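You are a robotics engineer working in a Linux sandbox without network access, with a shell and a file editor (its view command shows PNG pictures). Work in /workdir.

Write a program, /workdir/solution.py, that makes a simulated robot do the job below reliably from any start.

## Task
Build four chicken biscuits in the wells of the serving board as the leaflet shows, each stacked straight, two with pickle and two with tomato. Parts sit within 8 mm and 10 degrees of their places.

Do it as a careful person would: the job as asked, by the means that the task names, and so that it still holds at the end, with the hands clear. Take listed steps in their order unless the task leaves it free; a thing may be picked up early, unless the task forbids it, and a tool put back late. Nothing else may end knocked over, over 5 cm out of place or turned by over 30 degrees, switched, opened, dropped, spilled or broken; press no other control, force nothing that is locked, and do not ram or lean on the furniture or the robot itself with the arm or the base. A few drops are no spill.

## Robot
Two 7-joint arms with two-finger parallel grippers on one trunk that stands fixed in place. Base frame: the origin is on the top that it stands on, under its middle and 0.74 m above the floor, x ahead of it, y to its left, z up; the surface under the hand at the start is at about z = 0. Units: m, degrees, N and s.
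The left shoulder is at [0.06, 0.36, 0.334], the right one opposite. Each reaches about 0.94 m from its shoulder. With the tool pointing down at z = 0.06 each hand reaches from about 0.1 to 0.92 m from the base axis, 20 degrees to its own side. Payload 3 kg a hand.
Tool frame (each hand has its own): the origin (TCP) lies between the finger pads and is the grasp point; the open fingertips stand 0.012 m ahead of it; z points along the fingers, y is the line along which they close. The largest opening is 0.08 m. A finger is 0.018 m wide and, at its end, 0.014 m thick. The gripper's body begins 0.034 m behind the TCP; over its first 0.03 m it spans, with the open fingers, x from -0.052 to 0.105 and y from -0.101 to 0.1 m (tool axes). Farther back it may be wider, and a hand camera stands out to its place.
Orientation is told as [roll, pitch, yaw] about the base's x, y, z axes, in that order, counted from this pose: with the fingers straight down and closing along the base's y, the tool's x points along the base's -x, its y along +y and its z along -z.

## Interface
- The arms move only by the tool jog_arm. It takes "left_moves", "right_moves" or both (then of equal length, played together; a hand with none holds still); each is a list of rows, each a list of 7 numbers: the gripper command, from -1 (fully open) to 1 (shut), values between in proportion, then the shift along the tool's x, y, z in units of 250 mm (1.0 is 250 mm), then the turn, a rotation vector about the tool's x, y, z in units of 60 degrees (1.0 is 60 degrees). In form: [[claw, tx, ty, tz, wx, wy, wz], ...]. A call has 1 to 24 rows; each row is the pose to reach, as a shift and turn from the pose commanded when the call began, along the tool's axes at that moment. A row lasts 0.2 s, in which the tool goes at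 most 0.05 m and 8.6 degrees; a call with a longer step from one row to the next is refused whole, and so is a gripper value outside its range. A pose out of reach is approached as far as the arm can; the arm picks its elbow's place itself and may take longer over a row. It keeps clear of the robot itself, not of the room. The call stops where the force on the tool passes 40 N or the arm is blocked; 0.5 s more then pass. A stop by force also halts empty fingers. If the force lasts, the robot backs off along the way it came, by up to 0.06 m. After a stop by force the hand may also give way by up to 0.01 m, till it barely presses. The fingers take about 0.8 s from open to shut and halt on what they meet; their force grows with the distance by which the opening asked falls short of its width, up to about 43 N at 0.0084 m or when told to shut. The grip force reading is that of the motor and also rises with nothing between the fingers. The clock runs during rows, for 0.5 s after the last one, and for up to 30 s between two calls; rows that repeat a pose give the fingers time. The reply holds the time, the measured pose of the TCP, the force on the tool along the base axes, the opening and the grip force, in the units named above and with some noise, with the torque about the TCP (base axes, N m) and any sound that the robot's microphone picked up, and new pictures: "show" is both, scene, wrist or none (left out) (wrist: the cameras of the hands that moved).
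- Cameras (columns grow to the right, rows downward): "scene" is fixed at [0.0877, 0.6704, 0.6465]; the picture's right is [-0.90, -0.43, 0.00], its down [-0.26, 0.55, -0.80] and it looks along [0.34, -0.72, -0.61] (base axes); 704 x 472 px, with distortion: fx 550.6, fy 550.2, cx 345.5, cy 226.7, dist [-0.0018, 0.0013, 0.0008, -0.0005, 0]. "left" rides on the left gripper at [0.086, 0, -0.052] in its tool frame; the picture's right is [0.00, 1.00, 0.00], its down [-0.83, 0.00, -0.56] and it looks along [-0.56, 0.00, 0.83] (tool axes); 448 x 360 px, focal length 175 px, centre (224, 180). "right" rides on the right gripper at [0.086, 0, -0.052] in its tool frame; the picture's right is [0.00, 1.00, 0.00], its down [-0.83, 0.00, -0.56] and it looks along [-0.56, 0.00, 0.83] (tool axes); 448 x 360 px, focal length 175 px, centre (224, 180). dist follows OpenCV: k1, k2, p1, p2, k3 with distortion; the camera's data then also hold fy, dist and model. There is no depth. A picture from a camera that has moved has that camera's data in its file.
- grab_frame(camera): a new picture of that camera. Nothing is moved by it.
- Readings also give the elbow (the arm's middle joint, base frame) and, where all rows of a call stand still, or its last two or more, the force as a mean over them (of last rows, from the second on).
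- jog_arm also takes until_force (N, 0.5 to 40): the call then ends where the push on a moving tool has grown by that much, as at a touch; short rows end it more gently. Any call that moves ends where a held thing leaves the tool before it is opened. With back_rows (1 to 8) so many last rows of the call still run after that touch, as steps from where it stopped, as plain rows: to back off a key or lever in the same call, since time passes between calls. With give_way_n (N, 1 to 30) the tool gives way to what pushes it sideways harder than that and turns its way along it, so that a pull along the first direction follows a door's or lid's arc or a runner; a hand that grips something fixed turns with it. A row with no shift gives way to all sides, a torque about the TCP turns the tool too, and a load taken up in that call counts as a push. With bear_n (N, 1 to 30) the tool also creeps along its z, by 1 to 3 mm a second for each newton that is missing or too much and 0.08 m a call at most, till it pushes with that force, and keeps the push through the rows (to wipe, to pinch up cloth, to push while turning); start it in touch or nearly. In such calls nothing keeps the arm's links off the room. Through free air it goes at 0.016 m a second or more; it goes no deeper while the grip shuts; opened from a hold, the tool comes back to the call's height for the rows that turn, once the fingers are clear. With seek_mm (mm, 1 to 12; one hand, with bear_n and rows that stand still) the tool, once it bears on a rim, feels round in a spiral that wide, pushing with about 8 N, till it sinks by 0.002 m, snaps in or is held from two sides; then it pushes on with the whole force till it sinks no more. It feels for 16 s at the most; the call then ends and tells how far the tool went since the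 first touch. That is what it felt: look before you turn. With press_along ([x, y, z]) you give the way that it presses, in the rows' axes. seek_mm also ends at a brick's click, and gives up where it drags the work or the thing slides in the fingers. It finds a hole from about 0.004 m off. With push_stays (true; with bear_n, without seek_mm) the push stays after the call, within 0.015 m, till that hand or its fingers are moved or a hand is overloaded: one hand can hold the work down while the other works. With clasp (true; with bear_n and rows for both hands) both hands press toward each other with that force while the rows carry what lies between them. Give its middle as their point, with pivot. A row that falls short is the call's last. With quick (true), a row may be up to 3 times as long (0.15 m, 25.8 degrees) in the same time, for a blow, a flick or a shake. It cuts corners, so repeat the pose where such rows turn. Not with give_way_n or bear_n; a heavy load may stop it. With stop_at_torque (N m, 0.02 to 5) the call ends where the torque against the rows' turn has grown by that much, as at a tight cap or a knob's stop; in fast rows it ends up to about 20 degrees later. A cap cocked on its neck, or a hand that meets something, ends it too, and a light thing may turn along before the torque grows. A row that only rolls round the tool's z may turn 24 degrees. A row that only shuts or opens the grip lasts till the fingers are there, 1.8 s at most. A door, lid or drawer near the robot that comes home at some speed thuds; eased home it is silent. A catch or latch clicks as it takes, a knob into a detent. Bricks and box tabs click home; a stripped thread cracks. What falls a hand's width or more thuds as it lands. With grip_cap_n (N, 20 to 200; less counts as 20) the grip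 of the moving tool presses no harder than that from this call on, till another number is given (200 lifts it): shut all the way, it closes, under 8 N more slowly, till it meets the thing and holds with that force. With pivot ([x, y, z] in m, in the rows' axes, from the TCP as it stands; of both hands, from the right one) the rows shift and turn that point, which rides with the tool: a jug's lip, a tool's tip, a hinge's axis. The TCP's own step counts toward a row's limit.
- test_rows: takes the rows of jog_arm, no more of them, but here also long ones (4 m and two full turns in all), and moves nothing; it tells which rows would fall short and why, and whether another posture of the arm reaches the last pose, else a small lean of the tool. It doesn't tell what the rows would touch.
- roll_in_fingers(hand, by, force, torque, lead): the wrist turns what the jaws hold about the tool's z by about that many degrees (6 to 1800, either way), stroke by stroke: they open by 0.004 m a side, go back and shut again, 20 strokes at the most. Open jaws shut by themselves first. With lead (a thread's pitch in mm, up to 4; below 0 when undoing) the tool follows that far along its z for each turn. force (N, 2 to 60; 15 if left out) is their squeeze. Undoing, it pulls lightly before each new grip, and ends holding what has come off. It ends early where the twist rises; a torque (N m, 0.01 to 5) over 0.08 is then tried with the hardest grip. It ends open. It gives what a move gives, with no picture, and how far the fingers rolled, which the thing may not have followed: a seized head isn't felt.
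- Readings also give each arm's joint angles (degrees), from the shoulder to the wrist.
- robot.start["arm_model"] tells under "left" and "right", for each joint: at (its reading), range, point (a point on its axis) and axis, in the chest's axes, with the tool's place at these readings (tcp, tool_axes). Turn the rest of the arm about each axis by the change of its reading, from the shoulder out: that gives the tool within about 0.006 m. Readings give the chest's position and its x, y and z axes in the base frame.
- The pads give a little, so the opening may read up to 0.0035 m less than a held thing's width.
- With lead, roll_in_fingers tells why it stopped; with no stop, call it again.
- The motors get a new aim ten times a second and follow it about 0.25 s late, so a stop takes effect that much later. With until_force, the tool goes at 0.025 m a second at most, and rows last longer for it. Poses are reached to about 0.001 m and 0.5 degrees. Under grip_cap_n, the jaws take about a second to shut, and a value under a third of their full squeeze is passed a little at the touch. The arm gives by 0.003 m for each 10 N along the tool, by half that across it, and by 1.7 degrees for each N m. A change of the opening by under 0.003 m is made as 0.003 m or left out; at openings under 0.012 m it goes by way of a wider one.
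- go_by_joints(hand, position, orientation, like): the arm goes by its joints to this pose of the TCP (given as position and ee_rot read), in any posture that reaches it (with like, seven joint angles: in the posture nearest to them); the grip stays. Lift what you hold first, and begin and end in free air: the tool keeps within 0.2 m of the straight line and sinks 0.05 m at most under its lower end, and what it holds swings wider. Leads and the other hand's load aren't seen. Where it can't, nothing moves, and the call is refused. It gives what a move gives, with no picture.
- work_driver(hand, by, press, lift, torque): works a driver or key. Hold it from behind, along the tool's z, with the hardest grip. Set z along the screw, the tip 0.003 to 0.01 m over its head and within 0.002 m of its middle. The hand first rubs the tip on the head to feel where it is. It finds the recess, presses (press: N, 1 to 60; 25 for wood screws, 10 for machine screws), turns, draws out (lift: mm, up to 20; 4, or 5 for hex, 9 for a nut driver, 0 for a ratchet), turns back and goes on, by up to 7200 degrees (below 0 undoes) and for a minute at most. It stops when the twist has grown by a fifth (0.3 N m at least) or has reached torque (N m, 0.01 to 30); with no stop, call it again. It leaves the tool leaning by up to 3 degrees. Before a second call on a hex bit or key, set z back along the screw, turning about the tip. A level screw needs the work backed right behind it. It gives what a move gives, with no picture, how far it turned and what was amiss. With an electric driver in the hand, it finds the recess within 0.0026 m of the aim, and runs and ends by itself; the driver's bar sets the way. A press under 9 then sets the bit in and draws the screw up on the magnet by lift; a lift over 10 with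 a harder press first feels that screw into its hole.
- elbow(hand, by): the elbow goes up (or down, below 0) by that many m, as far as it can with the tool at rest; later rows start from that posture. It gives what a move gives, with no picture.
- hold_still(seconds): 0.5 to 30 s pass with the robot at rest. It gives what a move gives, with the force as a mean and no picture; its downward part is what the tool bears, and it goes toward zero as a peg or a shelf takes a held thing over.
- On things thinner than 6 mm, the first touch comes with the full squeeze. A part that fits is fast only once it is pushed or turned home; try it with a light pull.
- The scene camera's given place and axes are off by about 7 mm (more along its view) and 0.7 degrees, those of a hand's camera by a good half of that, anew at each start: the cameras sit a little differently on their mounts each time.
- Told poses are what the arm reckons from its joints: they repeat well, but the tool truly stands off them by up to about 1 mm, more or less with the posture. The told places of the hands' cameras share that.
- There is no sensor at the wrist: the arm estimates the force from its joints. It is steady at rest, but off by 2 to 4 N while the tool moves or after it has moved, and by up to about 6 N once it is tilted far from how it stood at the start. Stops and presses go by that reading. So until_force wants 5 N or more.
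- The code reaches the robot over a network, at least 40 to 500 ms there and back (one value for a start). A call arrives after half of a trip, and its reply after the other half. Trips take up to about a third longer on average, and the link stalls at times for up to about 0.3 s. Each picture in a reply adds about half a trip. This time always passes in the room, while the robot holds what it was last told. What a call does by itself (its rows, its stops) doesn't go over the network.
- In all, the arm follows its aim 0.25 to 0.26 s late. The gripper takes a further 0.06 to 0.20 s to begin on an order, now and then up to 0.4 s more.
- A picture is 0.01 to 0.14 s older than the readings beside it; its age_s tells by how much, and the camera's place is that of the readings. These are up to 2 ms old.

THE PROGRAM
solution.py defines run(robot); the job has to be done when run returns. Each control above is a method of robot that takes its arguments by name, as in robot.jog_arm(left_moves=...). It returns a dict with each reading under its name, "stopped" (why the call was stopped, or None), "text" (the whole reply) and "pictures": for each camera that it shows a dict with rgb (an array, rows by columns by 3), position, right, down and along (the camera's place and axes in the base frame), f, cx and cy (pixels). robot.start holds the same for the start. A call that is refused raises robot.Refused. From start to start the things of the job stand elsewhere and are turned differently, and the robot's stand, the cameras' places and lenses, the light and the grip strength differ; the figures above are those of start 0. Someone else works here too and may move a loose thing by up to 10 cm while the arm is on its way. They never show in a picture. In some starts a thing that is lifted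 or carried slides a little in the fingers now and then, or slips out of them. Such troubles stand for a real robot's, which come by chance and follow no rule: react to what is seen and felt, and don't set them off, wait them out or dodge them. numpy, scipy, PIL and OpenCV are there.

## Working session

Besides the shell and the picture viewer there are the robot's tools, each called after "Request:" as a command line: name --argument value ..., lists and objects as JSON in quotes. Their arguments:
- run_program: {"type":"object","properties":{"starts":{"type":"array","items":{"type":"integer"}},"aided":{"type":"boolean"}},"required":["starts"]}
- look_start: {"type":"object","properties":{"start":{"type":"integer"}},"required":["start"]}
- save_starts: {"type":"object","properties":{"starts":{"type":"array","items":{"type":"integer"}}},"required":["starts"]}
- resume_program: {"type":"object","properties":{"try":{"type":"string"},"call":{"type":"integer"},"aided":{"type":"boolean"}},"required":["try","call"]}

Start 0 reads:
time_s: 0.0
left_position: [0.5846, 0.1119, 0.3474]
left_ee_rot: [0.0, 0.0, 0.0]
left_contact_force: [0.0, 0.0, 0.0]
left_wrist_torque: [0.0, 0.0, 0.0]
left_grip_width: 0.08
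left_gripper_force: 0.0
left_joint angles: [21.6, 5.0, 3.8, 110.0, -0.3, 65.1, 25.6]
left_elbow: [0.16, 0.3149, 0.642]
right_position: [0.4606, -0.3532, 0.291]
right_ee_rot: [0.0, 0.2, -0.1]
right_contact_force: [0.0, 0.0, 0.0]
right_wrist_torque: [0.0, 0.0, 0.0]
right_grip_width: 0.08
right_gripper_force: 0.0
right_joint angles: [-0.6, -22.7, 1.5, 148.8, 0.7, 54.1, 0.5]
right_elbow: [0.014, -0.3569, 0.657]
chest position: [-0.0, -0.0, 0.3341]
chest axes: [[1.0, 0.0004, 0.0], [-0.0004, 1.0, 0.0], [0.0, 0.0, 1.0]]
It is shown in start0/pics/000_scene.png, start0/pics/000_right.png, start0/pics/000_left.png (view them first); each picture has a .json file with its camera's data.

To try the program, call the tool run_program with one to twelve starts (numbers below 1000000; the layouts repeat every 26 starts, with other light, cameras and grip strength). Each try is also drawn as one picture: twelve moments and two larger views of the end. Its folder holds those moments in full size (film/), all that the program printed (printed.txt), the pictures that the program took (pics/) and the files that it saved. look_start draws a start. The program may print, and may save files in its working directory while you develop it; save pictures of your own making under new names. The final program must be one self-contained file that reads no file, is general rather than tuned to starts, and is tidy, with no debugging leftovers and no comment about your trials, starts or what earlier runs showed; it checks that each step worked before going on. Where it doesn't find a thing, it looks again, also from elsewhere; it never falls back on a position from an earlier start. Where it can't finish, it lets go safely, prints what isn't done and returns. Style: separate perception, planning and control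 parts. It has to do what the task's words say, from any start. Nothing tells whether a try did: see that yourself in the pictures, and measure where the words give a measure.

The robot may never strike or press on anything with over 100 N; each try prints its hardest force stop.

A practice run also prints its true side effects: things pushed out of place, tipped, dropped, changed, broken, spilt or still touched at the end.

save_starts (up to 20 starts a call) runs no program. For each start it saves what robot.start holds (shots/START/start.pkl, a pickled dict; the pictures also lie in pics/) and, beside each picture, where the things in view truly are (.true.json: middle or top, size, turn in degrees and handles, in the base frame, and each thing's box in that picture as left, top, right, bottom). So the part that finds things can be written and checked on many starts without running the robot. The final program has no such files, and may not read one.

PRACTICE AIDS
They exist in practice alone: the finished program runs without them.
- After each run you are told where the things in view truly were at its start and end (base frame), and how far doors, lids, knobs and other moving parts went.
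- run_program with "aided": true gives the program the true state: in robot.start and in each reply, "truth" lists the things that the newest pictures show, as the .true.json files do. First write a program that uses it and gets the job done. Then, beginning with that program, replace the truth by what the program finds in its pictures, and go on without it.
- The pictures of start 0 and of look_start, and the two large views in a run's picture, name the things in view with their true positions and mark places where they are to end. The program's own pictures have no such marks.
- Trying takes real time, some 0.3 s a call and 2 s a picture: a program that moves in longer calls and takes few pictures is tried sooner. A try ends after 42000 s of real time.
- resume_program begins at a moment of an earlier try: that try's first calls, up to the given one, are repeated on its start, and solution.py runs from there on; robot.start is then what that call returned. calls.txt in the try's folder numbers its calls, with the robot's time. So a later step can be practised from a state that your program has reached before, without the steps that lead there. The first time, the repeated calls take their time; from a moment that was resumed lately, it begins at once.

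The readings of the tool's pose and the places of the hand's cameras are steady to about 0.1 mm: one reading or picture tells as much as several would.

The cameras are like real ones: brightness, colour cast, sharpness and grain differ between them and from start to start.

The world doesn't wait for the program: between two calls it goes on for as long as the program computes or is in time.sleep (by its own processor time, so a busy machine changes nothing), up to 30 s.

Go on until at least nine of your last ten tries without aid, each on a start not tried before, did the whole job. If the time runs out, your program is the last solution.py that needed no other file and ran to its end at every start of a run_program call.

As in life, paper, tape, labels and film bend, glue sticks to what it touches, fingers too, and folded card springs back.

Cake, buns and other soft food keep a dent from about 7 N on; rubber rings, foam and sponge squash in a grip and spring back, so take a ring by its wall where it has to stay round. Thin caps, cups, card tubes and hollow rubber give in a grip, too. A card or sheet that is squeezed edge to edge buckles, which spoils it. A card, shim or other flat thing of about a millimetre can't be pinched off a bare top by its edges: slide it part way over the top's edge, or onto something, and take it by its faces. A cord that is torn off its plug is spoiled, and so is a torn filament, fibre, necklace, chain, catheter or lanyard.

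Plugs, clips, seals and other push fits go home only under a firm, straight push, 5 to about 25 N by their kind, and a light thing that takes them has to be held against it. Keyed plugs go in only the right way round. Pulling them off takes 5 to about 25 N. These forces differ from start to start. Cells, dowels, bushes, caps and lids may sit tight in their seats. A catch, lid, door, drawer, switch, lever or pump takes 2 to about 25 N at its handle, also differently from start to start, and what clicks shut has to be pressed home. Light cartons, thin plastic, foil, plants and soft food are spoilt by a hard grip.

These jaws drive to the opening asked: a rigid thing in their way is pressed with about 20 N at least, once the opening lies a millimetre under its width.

```bash
cd /workdir && ls -laR . | head -50 && cat start0/pics/*.json && nproc && free -g && python -V
```

```text
.:
total 16
drwxr-xr-x  4 agent agent 4096 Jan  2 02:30 .
drwxr-xr-x 22 root  root  4096 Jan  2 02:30 ..
drwxr-xr-x  2 agent agent 4096 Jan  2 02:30 pics
drwxr-xr-x  3 agent agent 4096 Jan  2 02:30 start0

./pics:
total 8
drwxr-xr-x 2 agent agent 4096 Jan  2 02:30 .
drwxr-xr-x 4 agent agent 4096 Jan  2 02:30 ..

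./start0:
total 12
drwxr-xr-x 3 agent agent 4096 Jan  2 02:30 .
drwxr-xr-x 4 agent agent 4096 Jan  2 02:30 ..
drwxr-xr-x 2 agent agent 4096 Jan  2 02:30 pics

./start0/pics:
total 1028
drwxr-xr-x 2 agent agent   4096 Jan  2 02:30 .
drwxr-xr-x 3 agent agent   4096 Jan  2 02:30 ..
-rw-r--r-- 1 agent agent    197 Jan  1  1970 000_left.json
-rw-r--r-- 1 agent agent 242816 Jan  1  1970 000_left.png
-rw-r--r-- 1 agent agent    197 Jan  1  1970 000_right.json
-rw-r--r-- 1 agent agent 266804 Jan  1  1970 000_right.png
-rw-r--r-- 1 agent agent    278 Jan  1  1970 000_scene.json
-rw-r--r-- 1 agent agent 513134 Jan  1  1970 000_scene.png
{"position": [0.4984, 0.1117, 0.3992], "right": [0.0005, 1.0, -0.0003], "down": [0.8268, -0.0003, 0.5625], "along": [0.5625, -0.0005, -0.8268], "f": 174.8, "cx": 224.0, "cy": 180.0, "age_s": 0.019}{"position": [0.3738, -0.3538, 0.3423], "right": [0.0026, 1.0, 0.0002], "down": [0.8284, -0.0023, 0.5601], "along": [0.5601, -0.0013, -0.8284], "f": 174.8, "cx": 224.0, "cy": 180.0, "age_s": 0.022}{"position": [0.0877, 0.6704, 0.6465], "right": [-0.9037, -0.4281, 0.0], "down": [-0.2591, 0.5469, -0.7961], "along": [0.3408, -0.7194, -0.6052], "f": 550.6, "cx": 345.5, "cy": 226.7, "fy": 550.2, "dist": [-0.0018, 0.0013, 0.0008, -0.0005, 0], "model": "radial", "age_s": 0.041}2
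               total        used        free      shared  buff/cache   available
Mem:               3           0           3           0           0           3
Swap:              0           0           0
Python 3.13.15
```

View /workdir/start0/pics/000_scene.png

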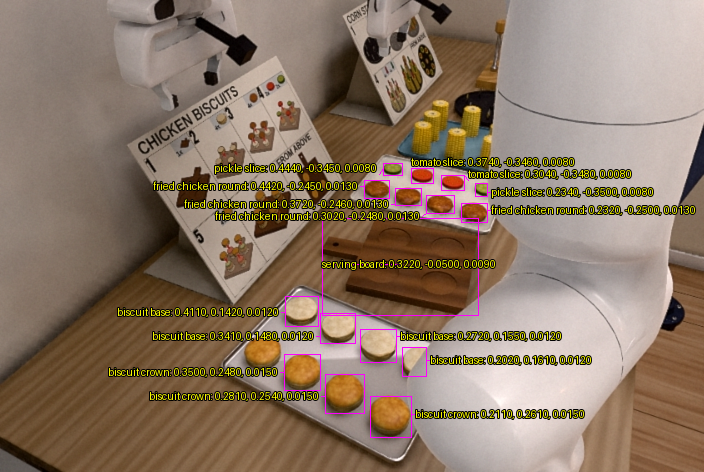

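View /workdir/start0/pics/000_right.png

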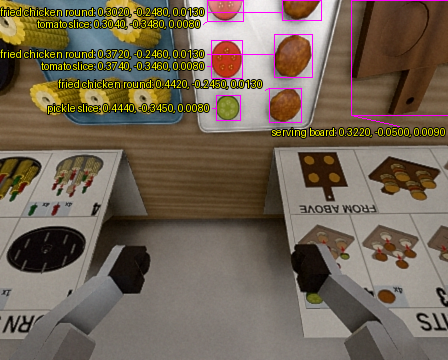

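View /workdir/start0/pics/000_left.png

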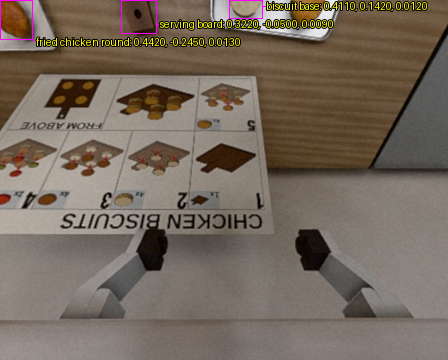

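Request:
save_starts --starts '[0,1,2,3,4,5,6,7,8,9,10,11,12]'

```text
shots/0: start.pkl, pics/000_scene.true.json, pics/000_right.true.json, pics/000_left.true.json
shots/1: start.pkl, pics/000_scene.true.json, pics/000_right.true.json, pics/000_left.true.json
shots/2: start.pkl, pics/000_scene.true.json, pics/000_right.true.json, pics/000_left.true.json
shots/3: start.pkl, pics/000_scene.true.json, pics/000_right.true.json, pics/000_left.true.json
shots/4: start.pkl, pics/000_scene.true.json, pics/000_right.true.json, pics/000_left.true.json
shots/5: start.pkl, pics/000_scene.true.json, pics/000_right.true.json, pics/000_left.true.json
shots/6: start.pkl, pics/000_scene.true.json, pics/000_right.true.json, pics/000_left.true.json
shots/7: start.pkl, pics/000_scene.true.json, pics/000_right.true.json, pics/000_left.true.json
shots/8: start.pkl, pics/000_scene.true.json, pics/000_right.true.json, pics/000_left.true.json
shots/9: start.pkl, pics/000_scene.true.json, pics/000_right.true.json, pics/000_left.true.json
shots/10: start.pkl, pics/000_scene.true.json, pics/000_right.true.json, pics/000_left.true.json
shots/11: start.pkl, pics/000_scene.true.json, pics/000_right.true.json, pics/000_left.true.json
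shots/12: start.pkl, pics/000_scene.true.json, pics/000_right.true.json, pics/000_left.true.json
```

```bash
cd /workdir && ls -R shots/0 && cat shots/0/pics/000_scene.true.json && python -c "
import pickle
s=pickle.load(open('shots/0/start.pkl','rb'))
for k,v in s.items():
    if k=='pictures':
        for c,p in v.items(): print(c,{a:(b if a!='rgb' else b.shape) for a,b in p.items()})
    else: print(k,repr(v))
"
```

```text
shots/0:
pics
start.pkl

shots/0/pics:
000_left.json
000_left.png
000_left.true.json
000_right.json
000_right.png
000_right.true.json
000_scene.json
000_scene.png
000_scene.true.json
{"time_s": 0.0, "things": [{"name": "serving board", "centre": [0.322, -0.05, 0.009], "size": [0.2, 0.27, 0.017], "yaw": -82.0, "tilt": 0, "foot_top_z": [0.0, 0.017], "box": [322, 218, 478, 315]}, {"name": "biscuit base", "centre": [0.202, 0.161, 0.012], "size": [0.054, 0.054, 0.016], "yaw": -95.0, "tilt": 0, "foot_top_z": [0.004, 0.02], "box": [402, 347, 426, 376]}, {"name": "fried chicken round", "centre": [0.232, -0.25, 0.013], "size": [0.055, 0.055, 0.017], "yaw": -58.0, "tilt": 0, "foot_top_z": [0.004, 0.021], "box": [461, 203, 487, 222]}, {"name": "pickle slice", "centre": [0.234, -0.35, 0.008], "size": [0.042, 0.042, 0.008], "yaw": -27.0, "tilt": 0, "foot_top_z": [0.004, 0.012], "box": [475, 183, 487, 196]}, {"name": "biscuit crown", "centre": [0.211, 0.261, 0.015], "size": [0.054, 0.054, 0.022], "yaw": -2.0, "tilt": 0, "foot_top_z": [0.004, 0.026], "box": [370, 396, 411, 437]}, {"name": "biscuit base", "centre": [0.272, 0.155, 0.012], "size": [0.054, 0.054, 0.016], "yaw": -28.0, "tilt": 0, "foot_top_z": [0.004, 0.02], "box": [360, 329, 396, 362]}, {"name": "fried chicken round", "centre": [0.302, -0.248, 0.013], "size": [0.055, 0.055, 0.017], "yaw": 9.0, "tilt":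 0, "foot_top_z": [0.004, 0.021], "box": [426, 195, 454, 213]}, {"name": "tomato slice", "centre": [0.304, -0.348, 0.008], "size": [0.048, 0.048, 0.008], "yaw": 40.0, "tilt": 0, "foot_top_z": [0.004, 0.012], "box": [441, 175, 464, 190]}, {"name": "biscuit crown", "centre": [0.281, 0.254, 0.015], "size": [0.054, 0.054, 0.022], "yaw": 65.0, "tilt": 0, "foot_top_z": [0.004, 0.026], "box": [325, 374, 364, 413]}, {"name": "biscuit base", "centre": [0.341, 0.148, 0.012], "size": [0.054, 0.054, 0.016], "yaw": 39.0, "tilt": 0, "foot_top_z": [0.004, 0.02], "box": [320, 313, 355, 343]}, {"name": "fried chicken round", "centre": [0.372, -0.246, 0.013], "size": [0.055, 0.055, 0.017], "yaw": 76.0, "tilt": 0, "foot_top_z": [0.004, 0.021], "box": [395, 188, 421, 205]}, {"name": "tomato slice", "centre": [0.374, -0.346, 0.008], "size": [0.048, 0.048, 0.008], "yaw": 107.0, "tilt": 0, "foot_top_z": [0.004, 0.012], "box": [411, 168, 433, 183]}, {"name": "biscuit crown", "centre": [0.35, 0.248, 0.015], "size": [0.054, 0.054, 0.022], "yaw": 132.0, "tilt": 0, "foot_top_z": [0.004, 0.026], "box": [284, 354, 320, 390]}, {"name": "biscuit base", "centre": [0.411, 0.142, 0.012], "size": [0.054, 0.054, 0.016], "yaw": 106.0, "tilt": 0, "foot_top_z": [0.004, 0.02], "box": [285, 296, 318, 326]}, {"name": "fried chicken round", "centre": [0.442, -0.245, 0.013], "size": [0.055, 0.055, 0.017], "yaw": 143.0, "tilt": 0, "foot_top_z": [0.004, 0.021], "box": [364, 180, 389, 198]}, {"name": "pickle slice", "centre": [0.444, -0.345, 0.008], "size": [0.042, 0.042, 0.008], "yaw": 174.0, "tilt": 0, "foot_top_z": [0.004, 0.012], "box": [383, 163, 402, 175]}]}stopped None
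text 'time_s: 0.0\nleft_position: [0.5846, 0.1119, 0.3474]\nleft_ee_rot: [0.0, 0.0, 0.0]\nleft_contact_force: [0.0, 0.0, 0.0]\nleft_wrist_torque: [0.0, 0.0, 0.0]\nleft_grip_width: 0.08\nleft_gripper_force: 0.0\nleft_joint angles: [21.6, 5.0, 3.8, 110.0, -0.3, 65.1, 25.6]\nleft_elbow: [0.16, 0.3149, 0.642]\nright_position: [0.4606, -0.3532, 0.291]\nright_ee_rot: [0.0, 0.2, -0.1]\nright_contact_force: [0.0, 0.0, 0.0]\nright_wrist_torque: [0.0, 0.0, 0.0]\nright_grip_width: 0.08\nright_gripper_force: 0.0\nright_joint angles: [-0.6, -22.7, 1.5, 148.8, 0.7, 54.1, 0.5]\nright_elbow: [0.014, -0.3569, 0.657]\nchest position: [-0.0, -0.0, 0.3341]\nchest axes: [[1.0, 0.0004, 0.0], [-0.0004, 1.0, 0.0], [0.0, 0.0, 1.0]]'
time_s 0.0
left_position [0.5846, 0.1119, 0.3474]
left_ee_rot [0.0, 0.0, 0.0]
left_contact_force [0.0, 0.0, 0.0]
left_wrist_torque [0.0, 0.0, 0.0]
left_grip_width 0.08
left_gripper_force 0.0
left_joint angles [21.6, 5.0, 3.8, 110.0, -0.3, 65.1, 25.6]
left_elbow [0.16, 0.3149, 0.642]
right_position [0.4606, -0.3532, 0.291]
right_ee_rot [0.0, 0.2, -0.1]
right_contact_force [0.0, 0.0, 0.0]
right_wrist_torque [0.0, 0.0, 0.0]
right_grip_width 0.08
right_gripper_force 0.0
right_joint angles [-0.6, -22.7, 1.5, 148.8, 0.7, 54.1, 0.5]
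right_elbow [0.014, -0.3569, 0.657]
chest position [-0.0, -0.0, 0.3341]
chest axes [[1.0, 0.0004, 0.0], [-0.0004, 1.0, 0.0], [0.0, 0.0, 1.0]]
scene {'position': array([0.0877, 0.6704, 0.6465]), 'right': array([-0.9037, -0.4281,  0.    ]), 'down': array([-0.2591,  0.5469, -0.7961]), 'along': array([ 0.3408, -0.7194, -0.6052]), 'f': 550.6, 'cx': 345.5, 'cy': 226.7, 'fy': 550.2, 'dist': array([-0.0018,  0.0013,  0.0008, -0.0005,  0.    ]), 'model': 'radial', 'age_s': 0.041, 'rgb': (472, 704, 3)}
right {'position': array([ 0.3738, -0.3538,  0.3423]), 'right': array([2.6e-03, 1.0e+00, 2.0e-04]), 'down': array([ 0.8284, -0.0023,  0.5601]), 'along': array([ 0.5601, -0.0013, -0.8284]), 'f': 174.8, 'cx': 224.0, 'cy': 180.0, 'age_s': 0.022, 'rgb': (360, 448, 3)}
left {'position': array([0.4984, 0.1117, 0.3992]), 'right': array([ 5.e-04,  1.e+00, -3.e-04]), 'down': array([ 8.268e-01, -3.000e-04,  5.625e-01]), 'along': array([ 5.625e-01, -5.000e-04, -8.268e-01]), 'f': 174.8, 'cx': 224.0, 'cy': 180.0, 'age_s': 0.019, 'rgb': (360, 448, 3)}
arm_model {'left': {'at': [21.61, 5.0, 3.83, 109.97, -0.34, 65.05, 25.58], 'range': [[-164.0, 164.0], [-99.0, 99.0], [-164.0, 164.0], [6.0, 174.0], [-164.0, 164.0], [-33.0, 179.0], [-209.0, 119.0]], 'point': [[0.06, 0.36, 0.0], [0.06, 0.36, 0.0], [0.0856, 0.3498, 0.3148], [0.1598, 0.3145, 0.3076], [0.5055, 0.1497, 0.2204], [0.5055, 0.1497, 0.2204], [0.5848, 0.1117, 0.1134]], 'axis': [[0.0, 0.0, -1.0], [0.3683, 0.9297, 0.0], [-0.0811, 0.0321, -0.9962], [0.4293, 0.9032, -0.0058], [-0.8177, 0.3914, 0.422], [0.4316, 0.9021, -0.0004], [0.0004, 0.0003, 1.0]], 'slides': [False, False, False, False, False, False, False], 'tcp': [0.5848, 0.1116, 0.0134], 'tool_axes': [[-1.0, -0.0002, 0.0004], [-0.0002, 1.0, -0.0003], [-0.0004, -0.0003, -1.0]]}, 'right': {'at':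 [-0.61, -22.75, 1.51, 148.77, 0.72, 54.14, 0.46], 'range': [[-164.0, 164.0], [-99.0, 99.0], [-164.0, 164.0], [6.0, 174.0], [-164.0, 164.0], [-33.0, 179.0], [-209.0, 119.0]], 'point': [[0.06, -0.36, 0.0], [0.06, -0.36, 0.0], [-0.0622, -0.3587, 0.2915], [0.0139, -0.3573, 0.3233], [0.373, -0.354, 0.1642], [0.373, -0.354, 0.1642], [0.4606, -0.3535, 0.0569]], 'axis': [[0.0, 0.0, 1.0], [0.0106, 0.9999, 0.0], [-0.3866, 0.0041, 0.9222], [-0.0137, 0.9999, -0.0102], [0.8087, 0.0051, -0.5882], [-0.0063, 1.0, 0.0], [-0.0029, 0.0, -1.0]], 'slides': [False, False, False, False, False, False, False], 'tcp': [0.4604, -0.3535, -0.0431], 'tool_axes': [[-1.0, 0.0017, 0.0029], [0.0017, 1.0, 0.0], [-0.0029, 0.0, -1.0]]}}
```

```bash
cd /workdir && mkdir -p tmp && python -c "
import pickle,cv2,numpy as np
ims=[]
for i in range(12):
    s=pickle.load(open(f'shots/{i}/start.pkl','rb'))
    im=s['pictures']['scene']['rgb'][:,:,::-1].copy()
    im=cv2.resize(im,(704,472))
    cv2.putText(im,str(i),(10,30),0,1,(0,255,0),2)
    ims.append(im)
for k in range(2):
    cv2.imwrite(f'tmp/m{k}.png',np.vstack([np.hstack(ims[6*k+2*r:6*k+2*r+2]) for r in range(3)]))
"
```

```text
(no output)
```

View /workdir/tmp/m0.png

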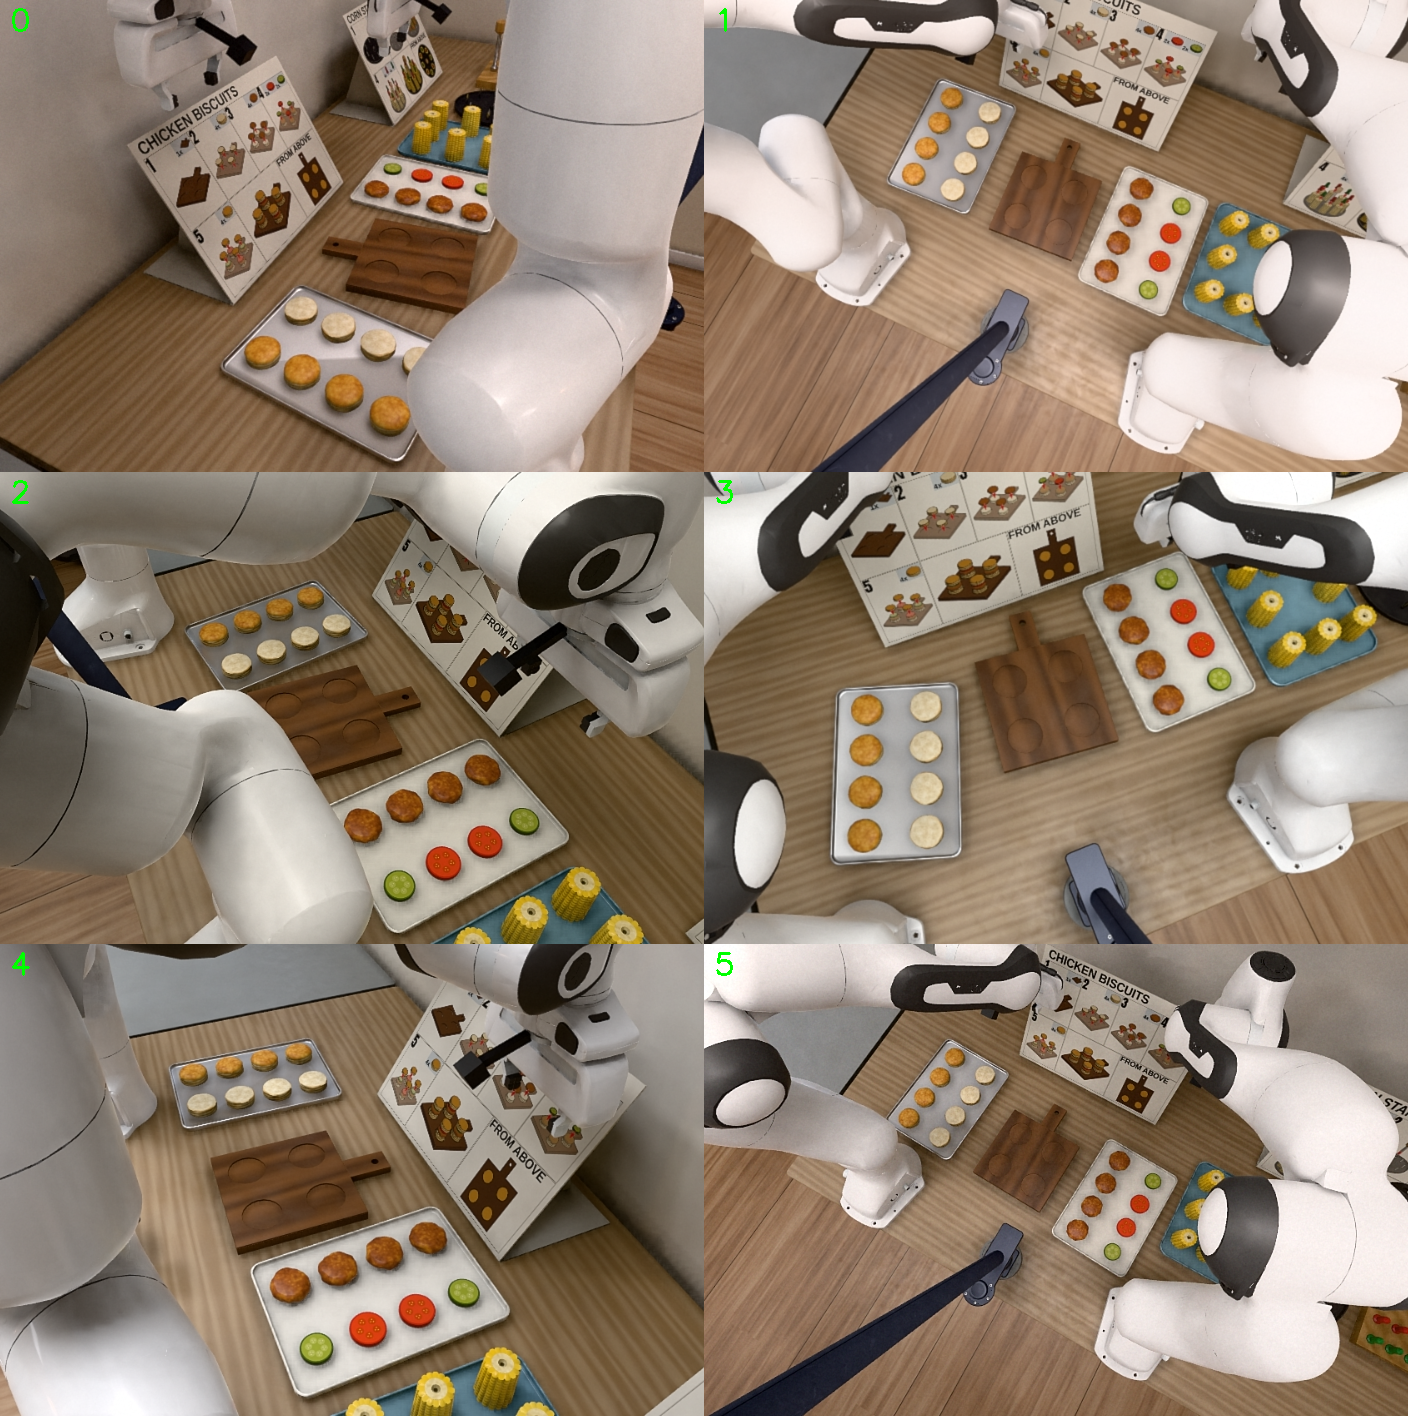

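View /workdir/tmp/m1.png

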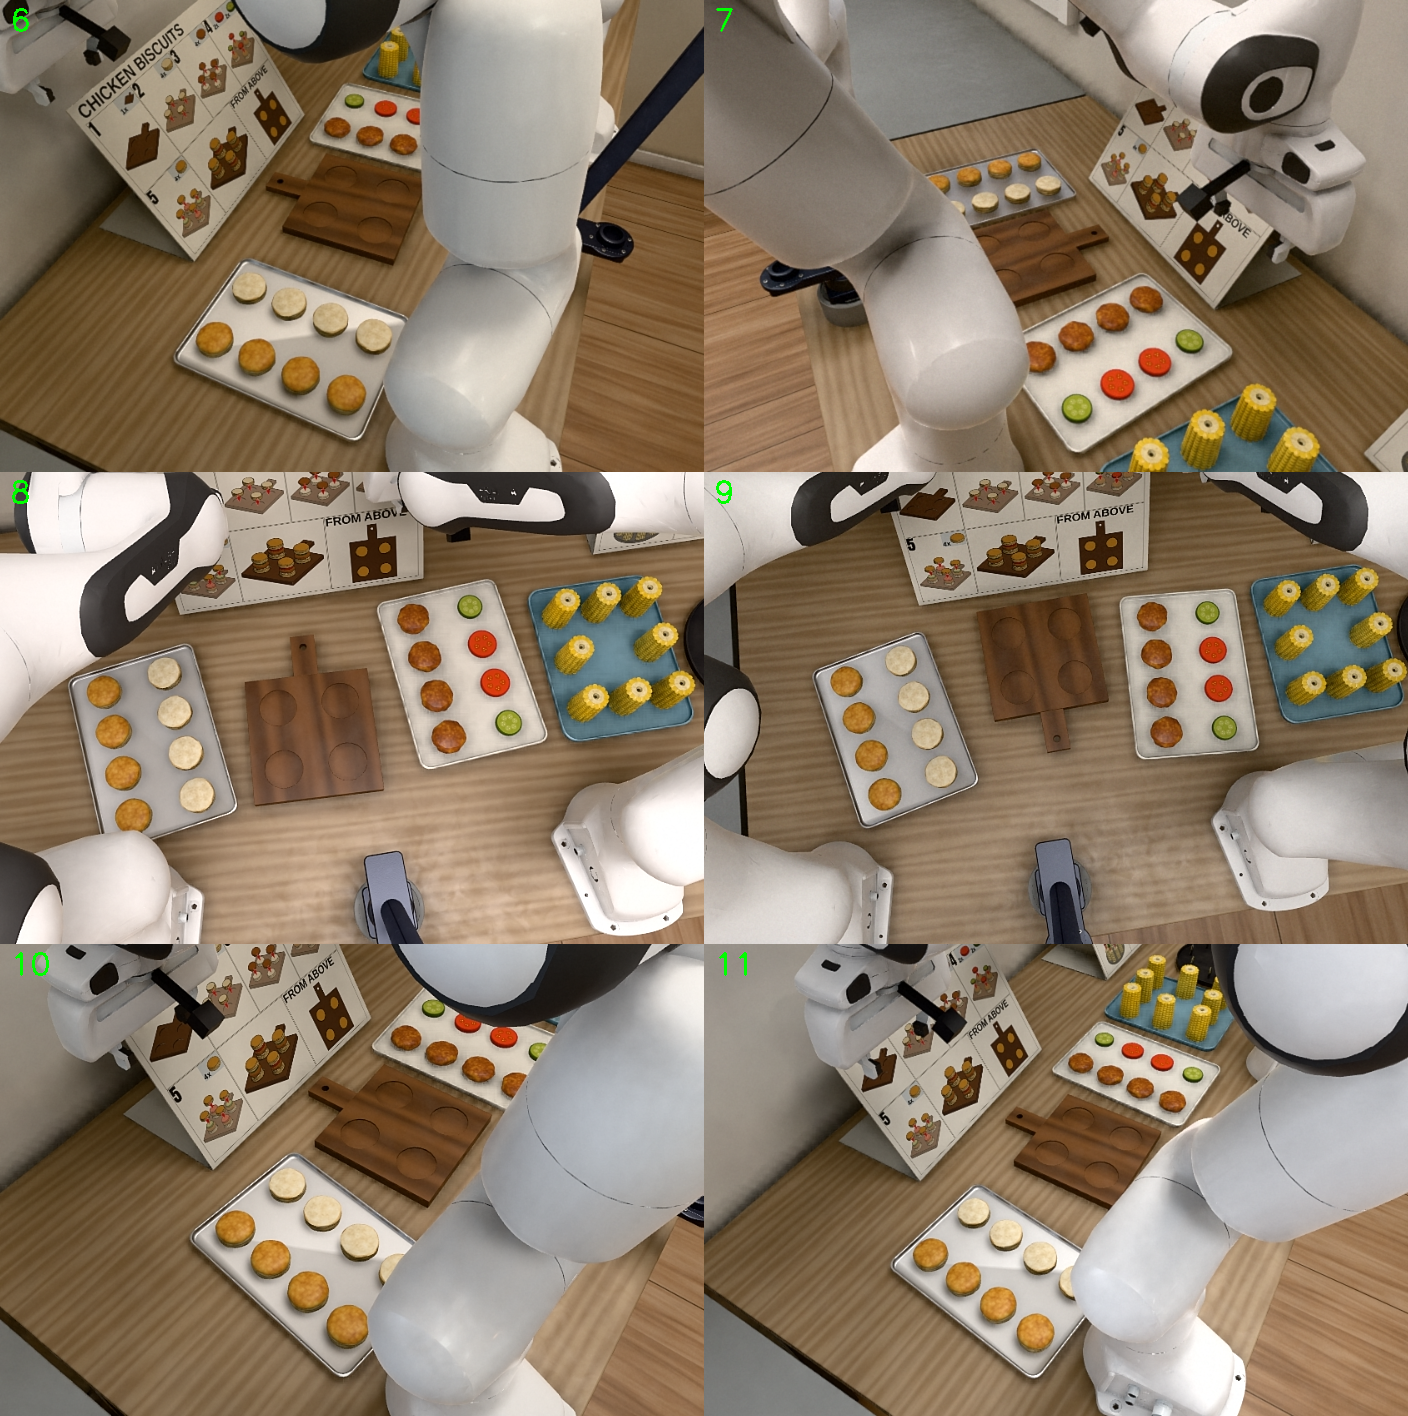

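Request:
save_starts --starts '[13,14,15,16,17,18,19,20,21,22,23,24,25]'

```text
shots/13: start.pkl, pics/000_scene.true.json, pics/000_right.true.json, pics/000_left.true.json
shots/14: start.pkl, pics/000_scene.true.json, pics/000_right.true.json, pics/000_left.true.json
shots/15: start.pkl, pics/000_scene.true.json, pics/000_right.true.json, pics/000_left.true.json
shots/16: start.pkl, pics/000_scene.true.json, pics/000_right.true.json, pics/000_left.true.json
shots/17: start.pkl, pics/000_scene.true.json, pics/000_right.true.json, pics/000_left.true.json
shots/18: start.pkl, pics/000_scene.true.json, pics/000_right.true.json, pics/000_left.true.json
shots/19: start.pkl, pics/000_scene.true.json, pics/000_right.true.json, pics/000_left.true.json
shots/20: start.pkl, pics/000_scene.true.json, pics/000_right.true.json, pics/000_left.true.json
shots/21: start.pkl, pics/000_scene.true.json, pics/000_right.true.json, pics/000_left.true.json
shots/22: start.pkl, pics/000_scene.true.json, pics/000_right.true.json, pics/000_left.true.json
shots/23: start.pkl, pics/000_scene.true.json, pics/000_right.true.json, pics/000_left.true.json
shots/24: start.pkl, pics/000_scene.true.json, pics/000_right.true.json, pics/000_left.true.json
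shots/25: start.pkl, pics/000_scene.true.json, pics/000_right.true.json, pics/000_left.true.json
```

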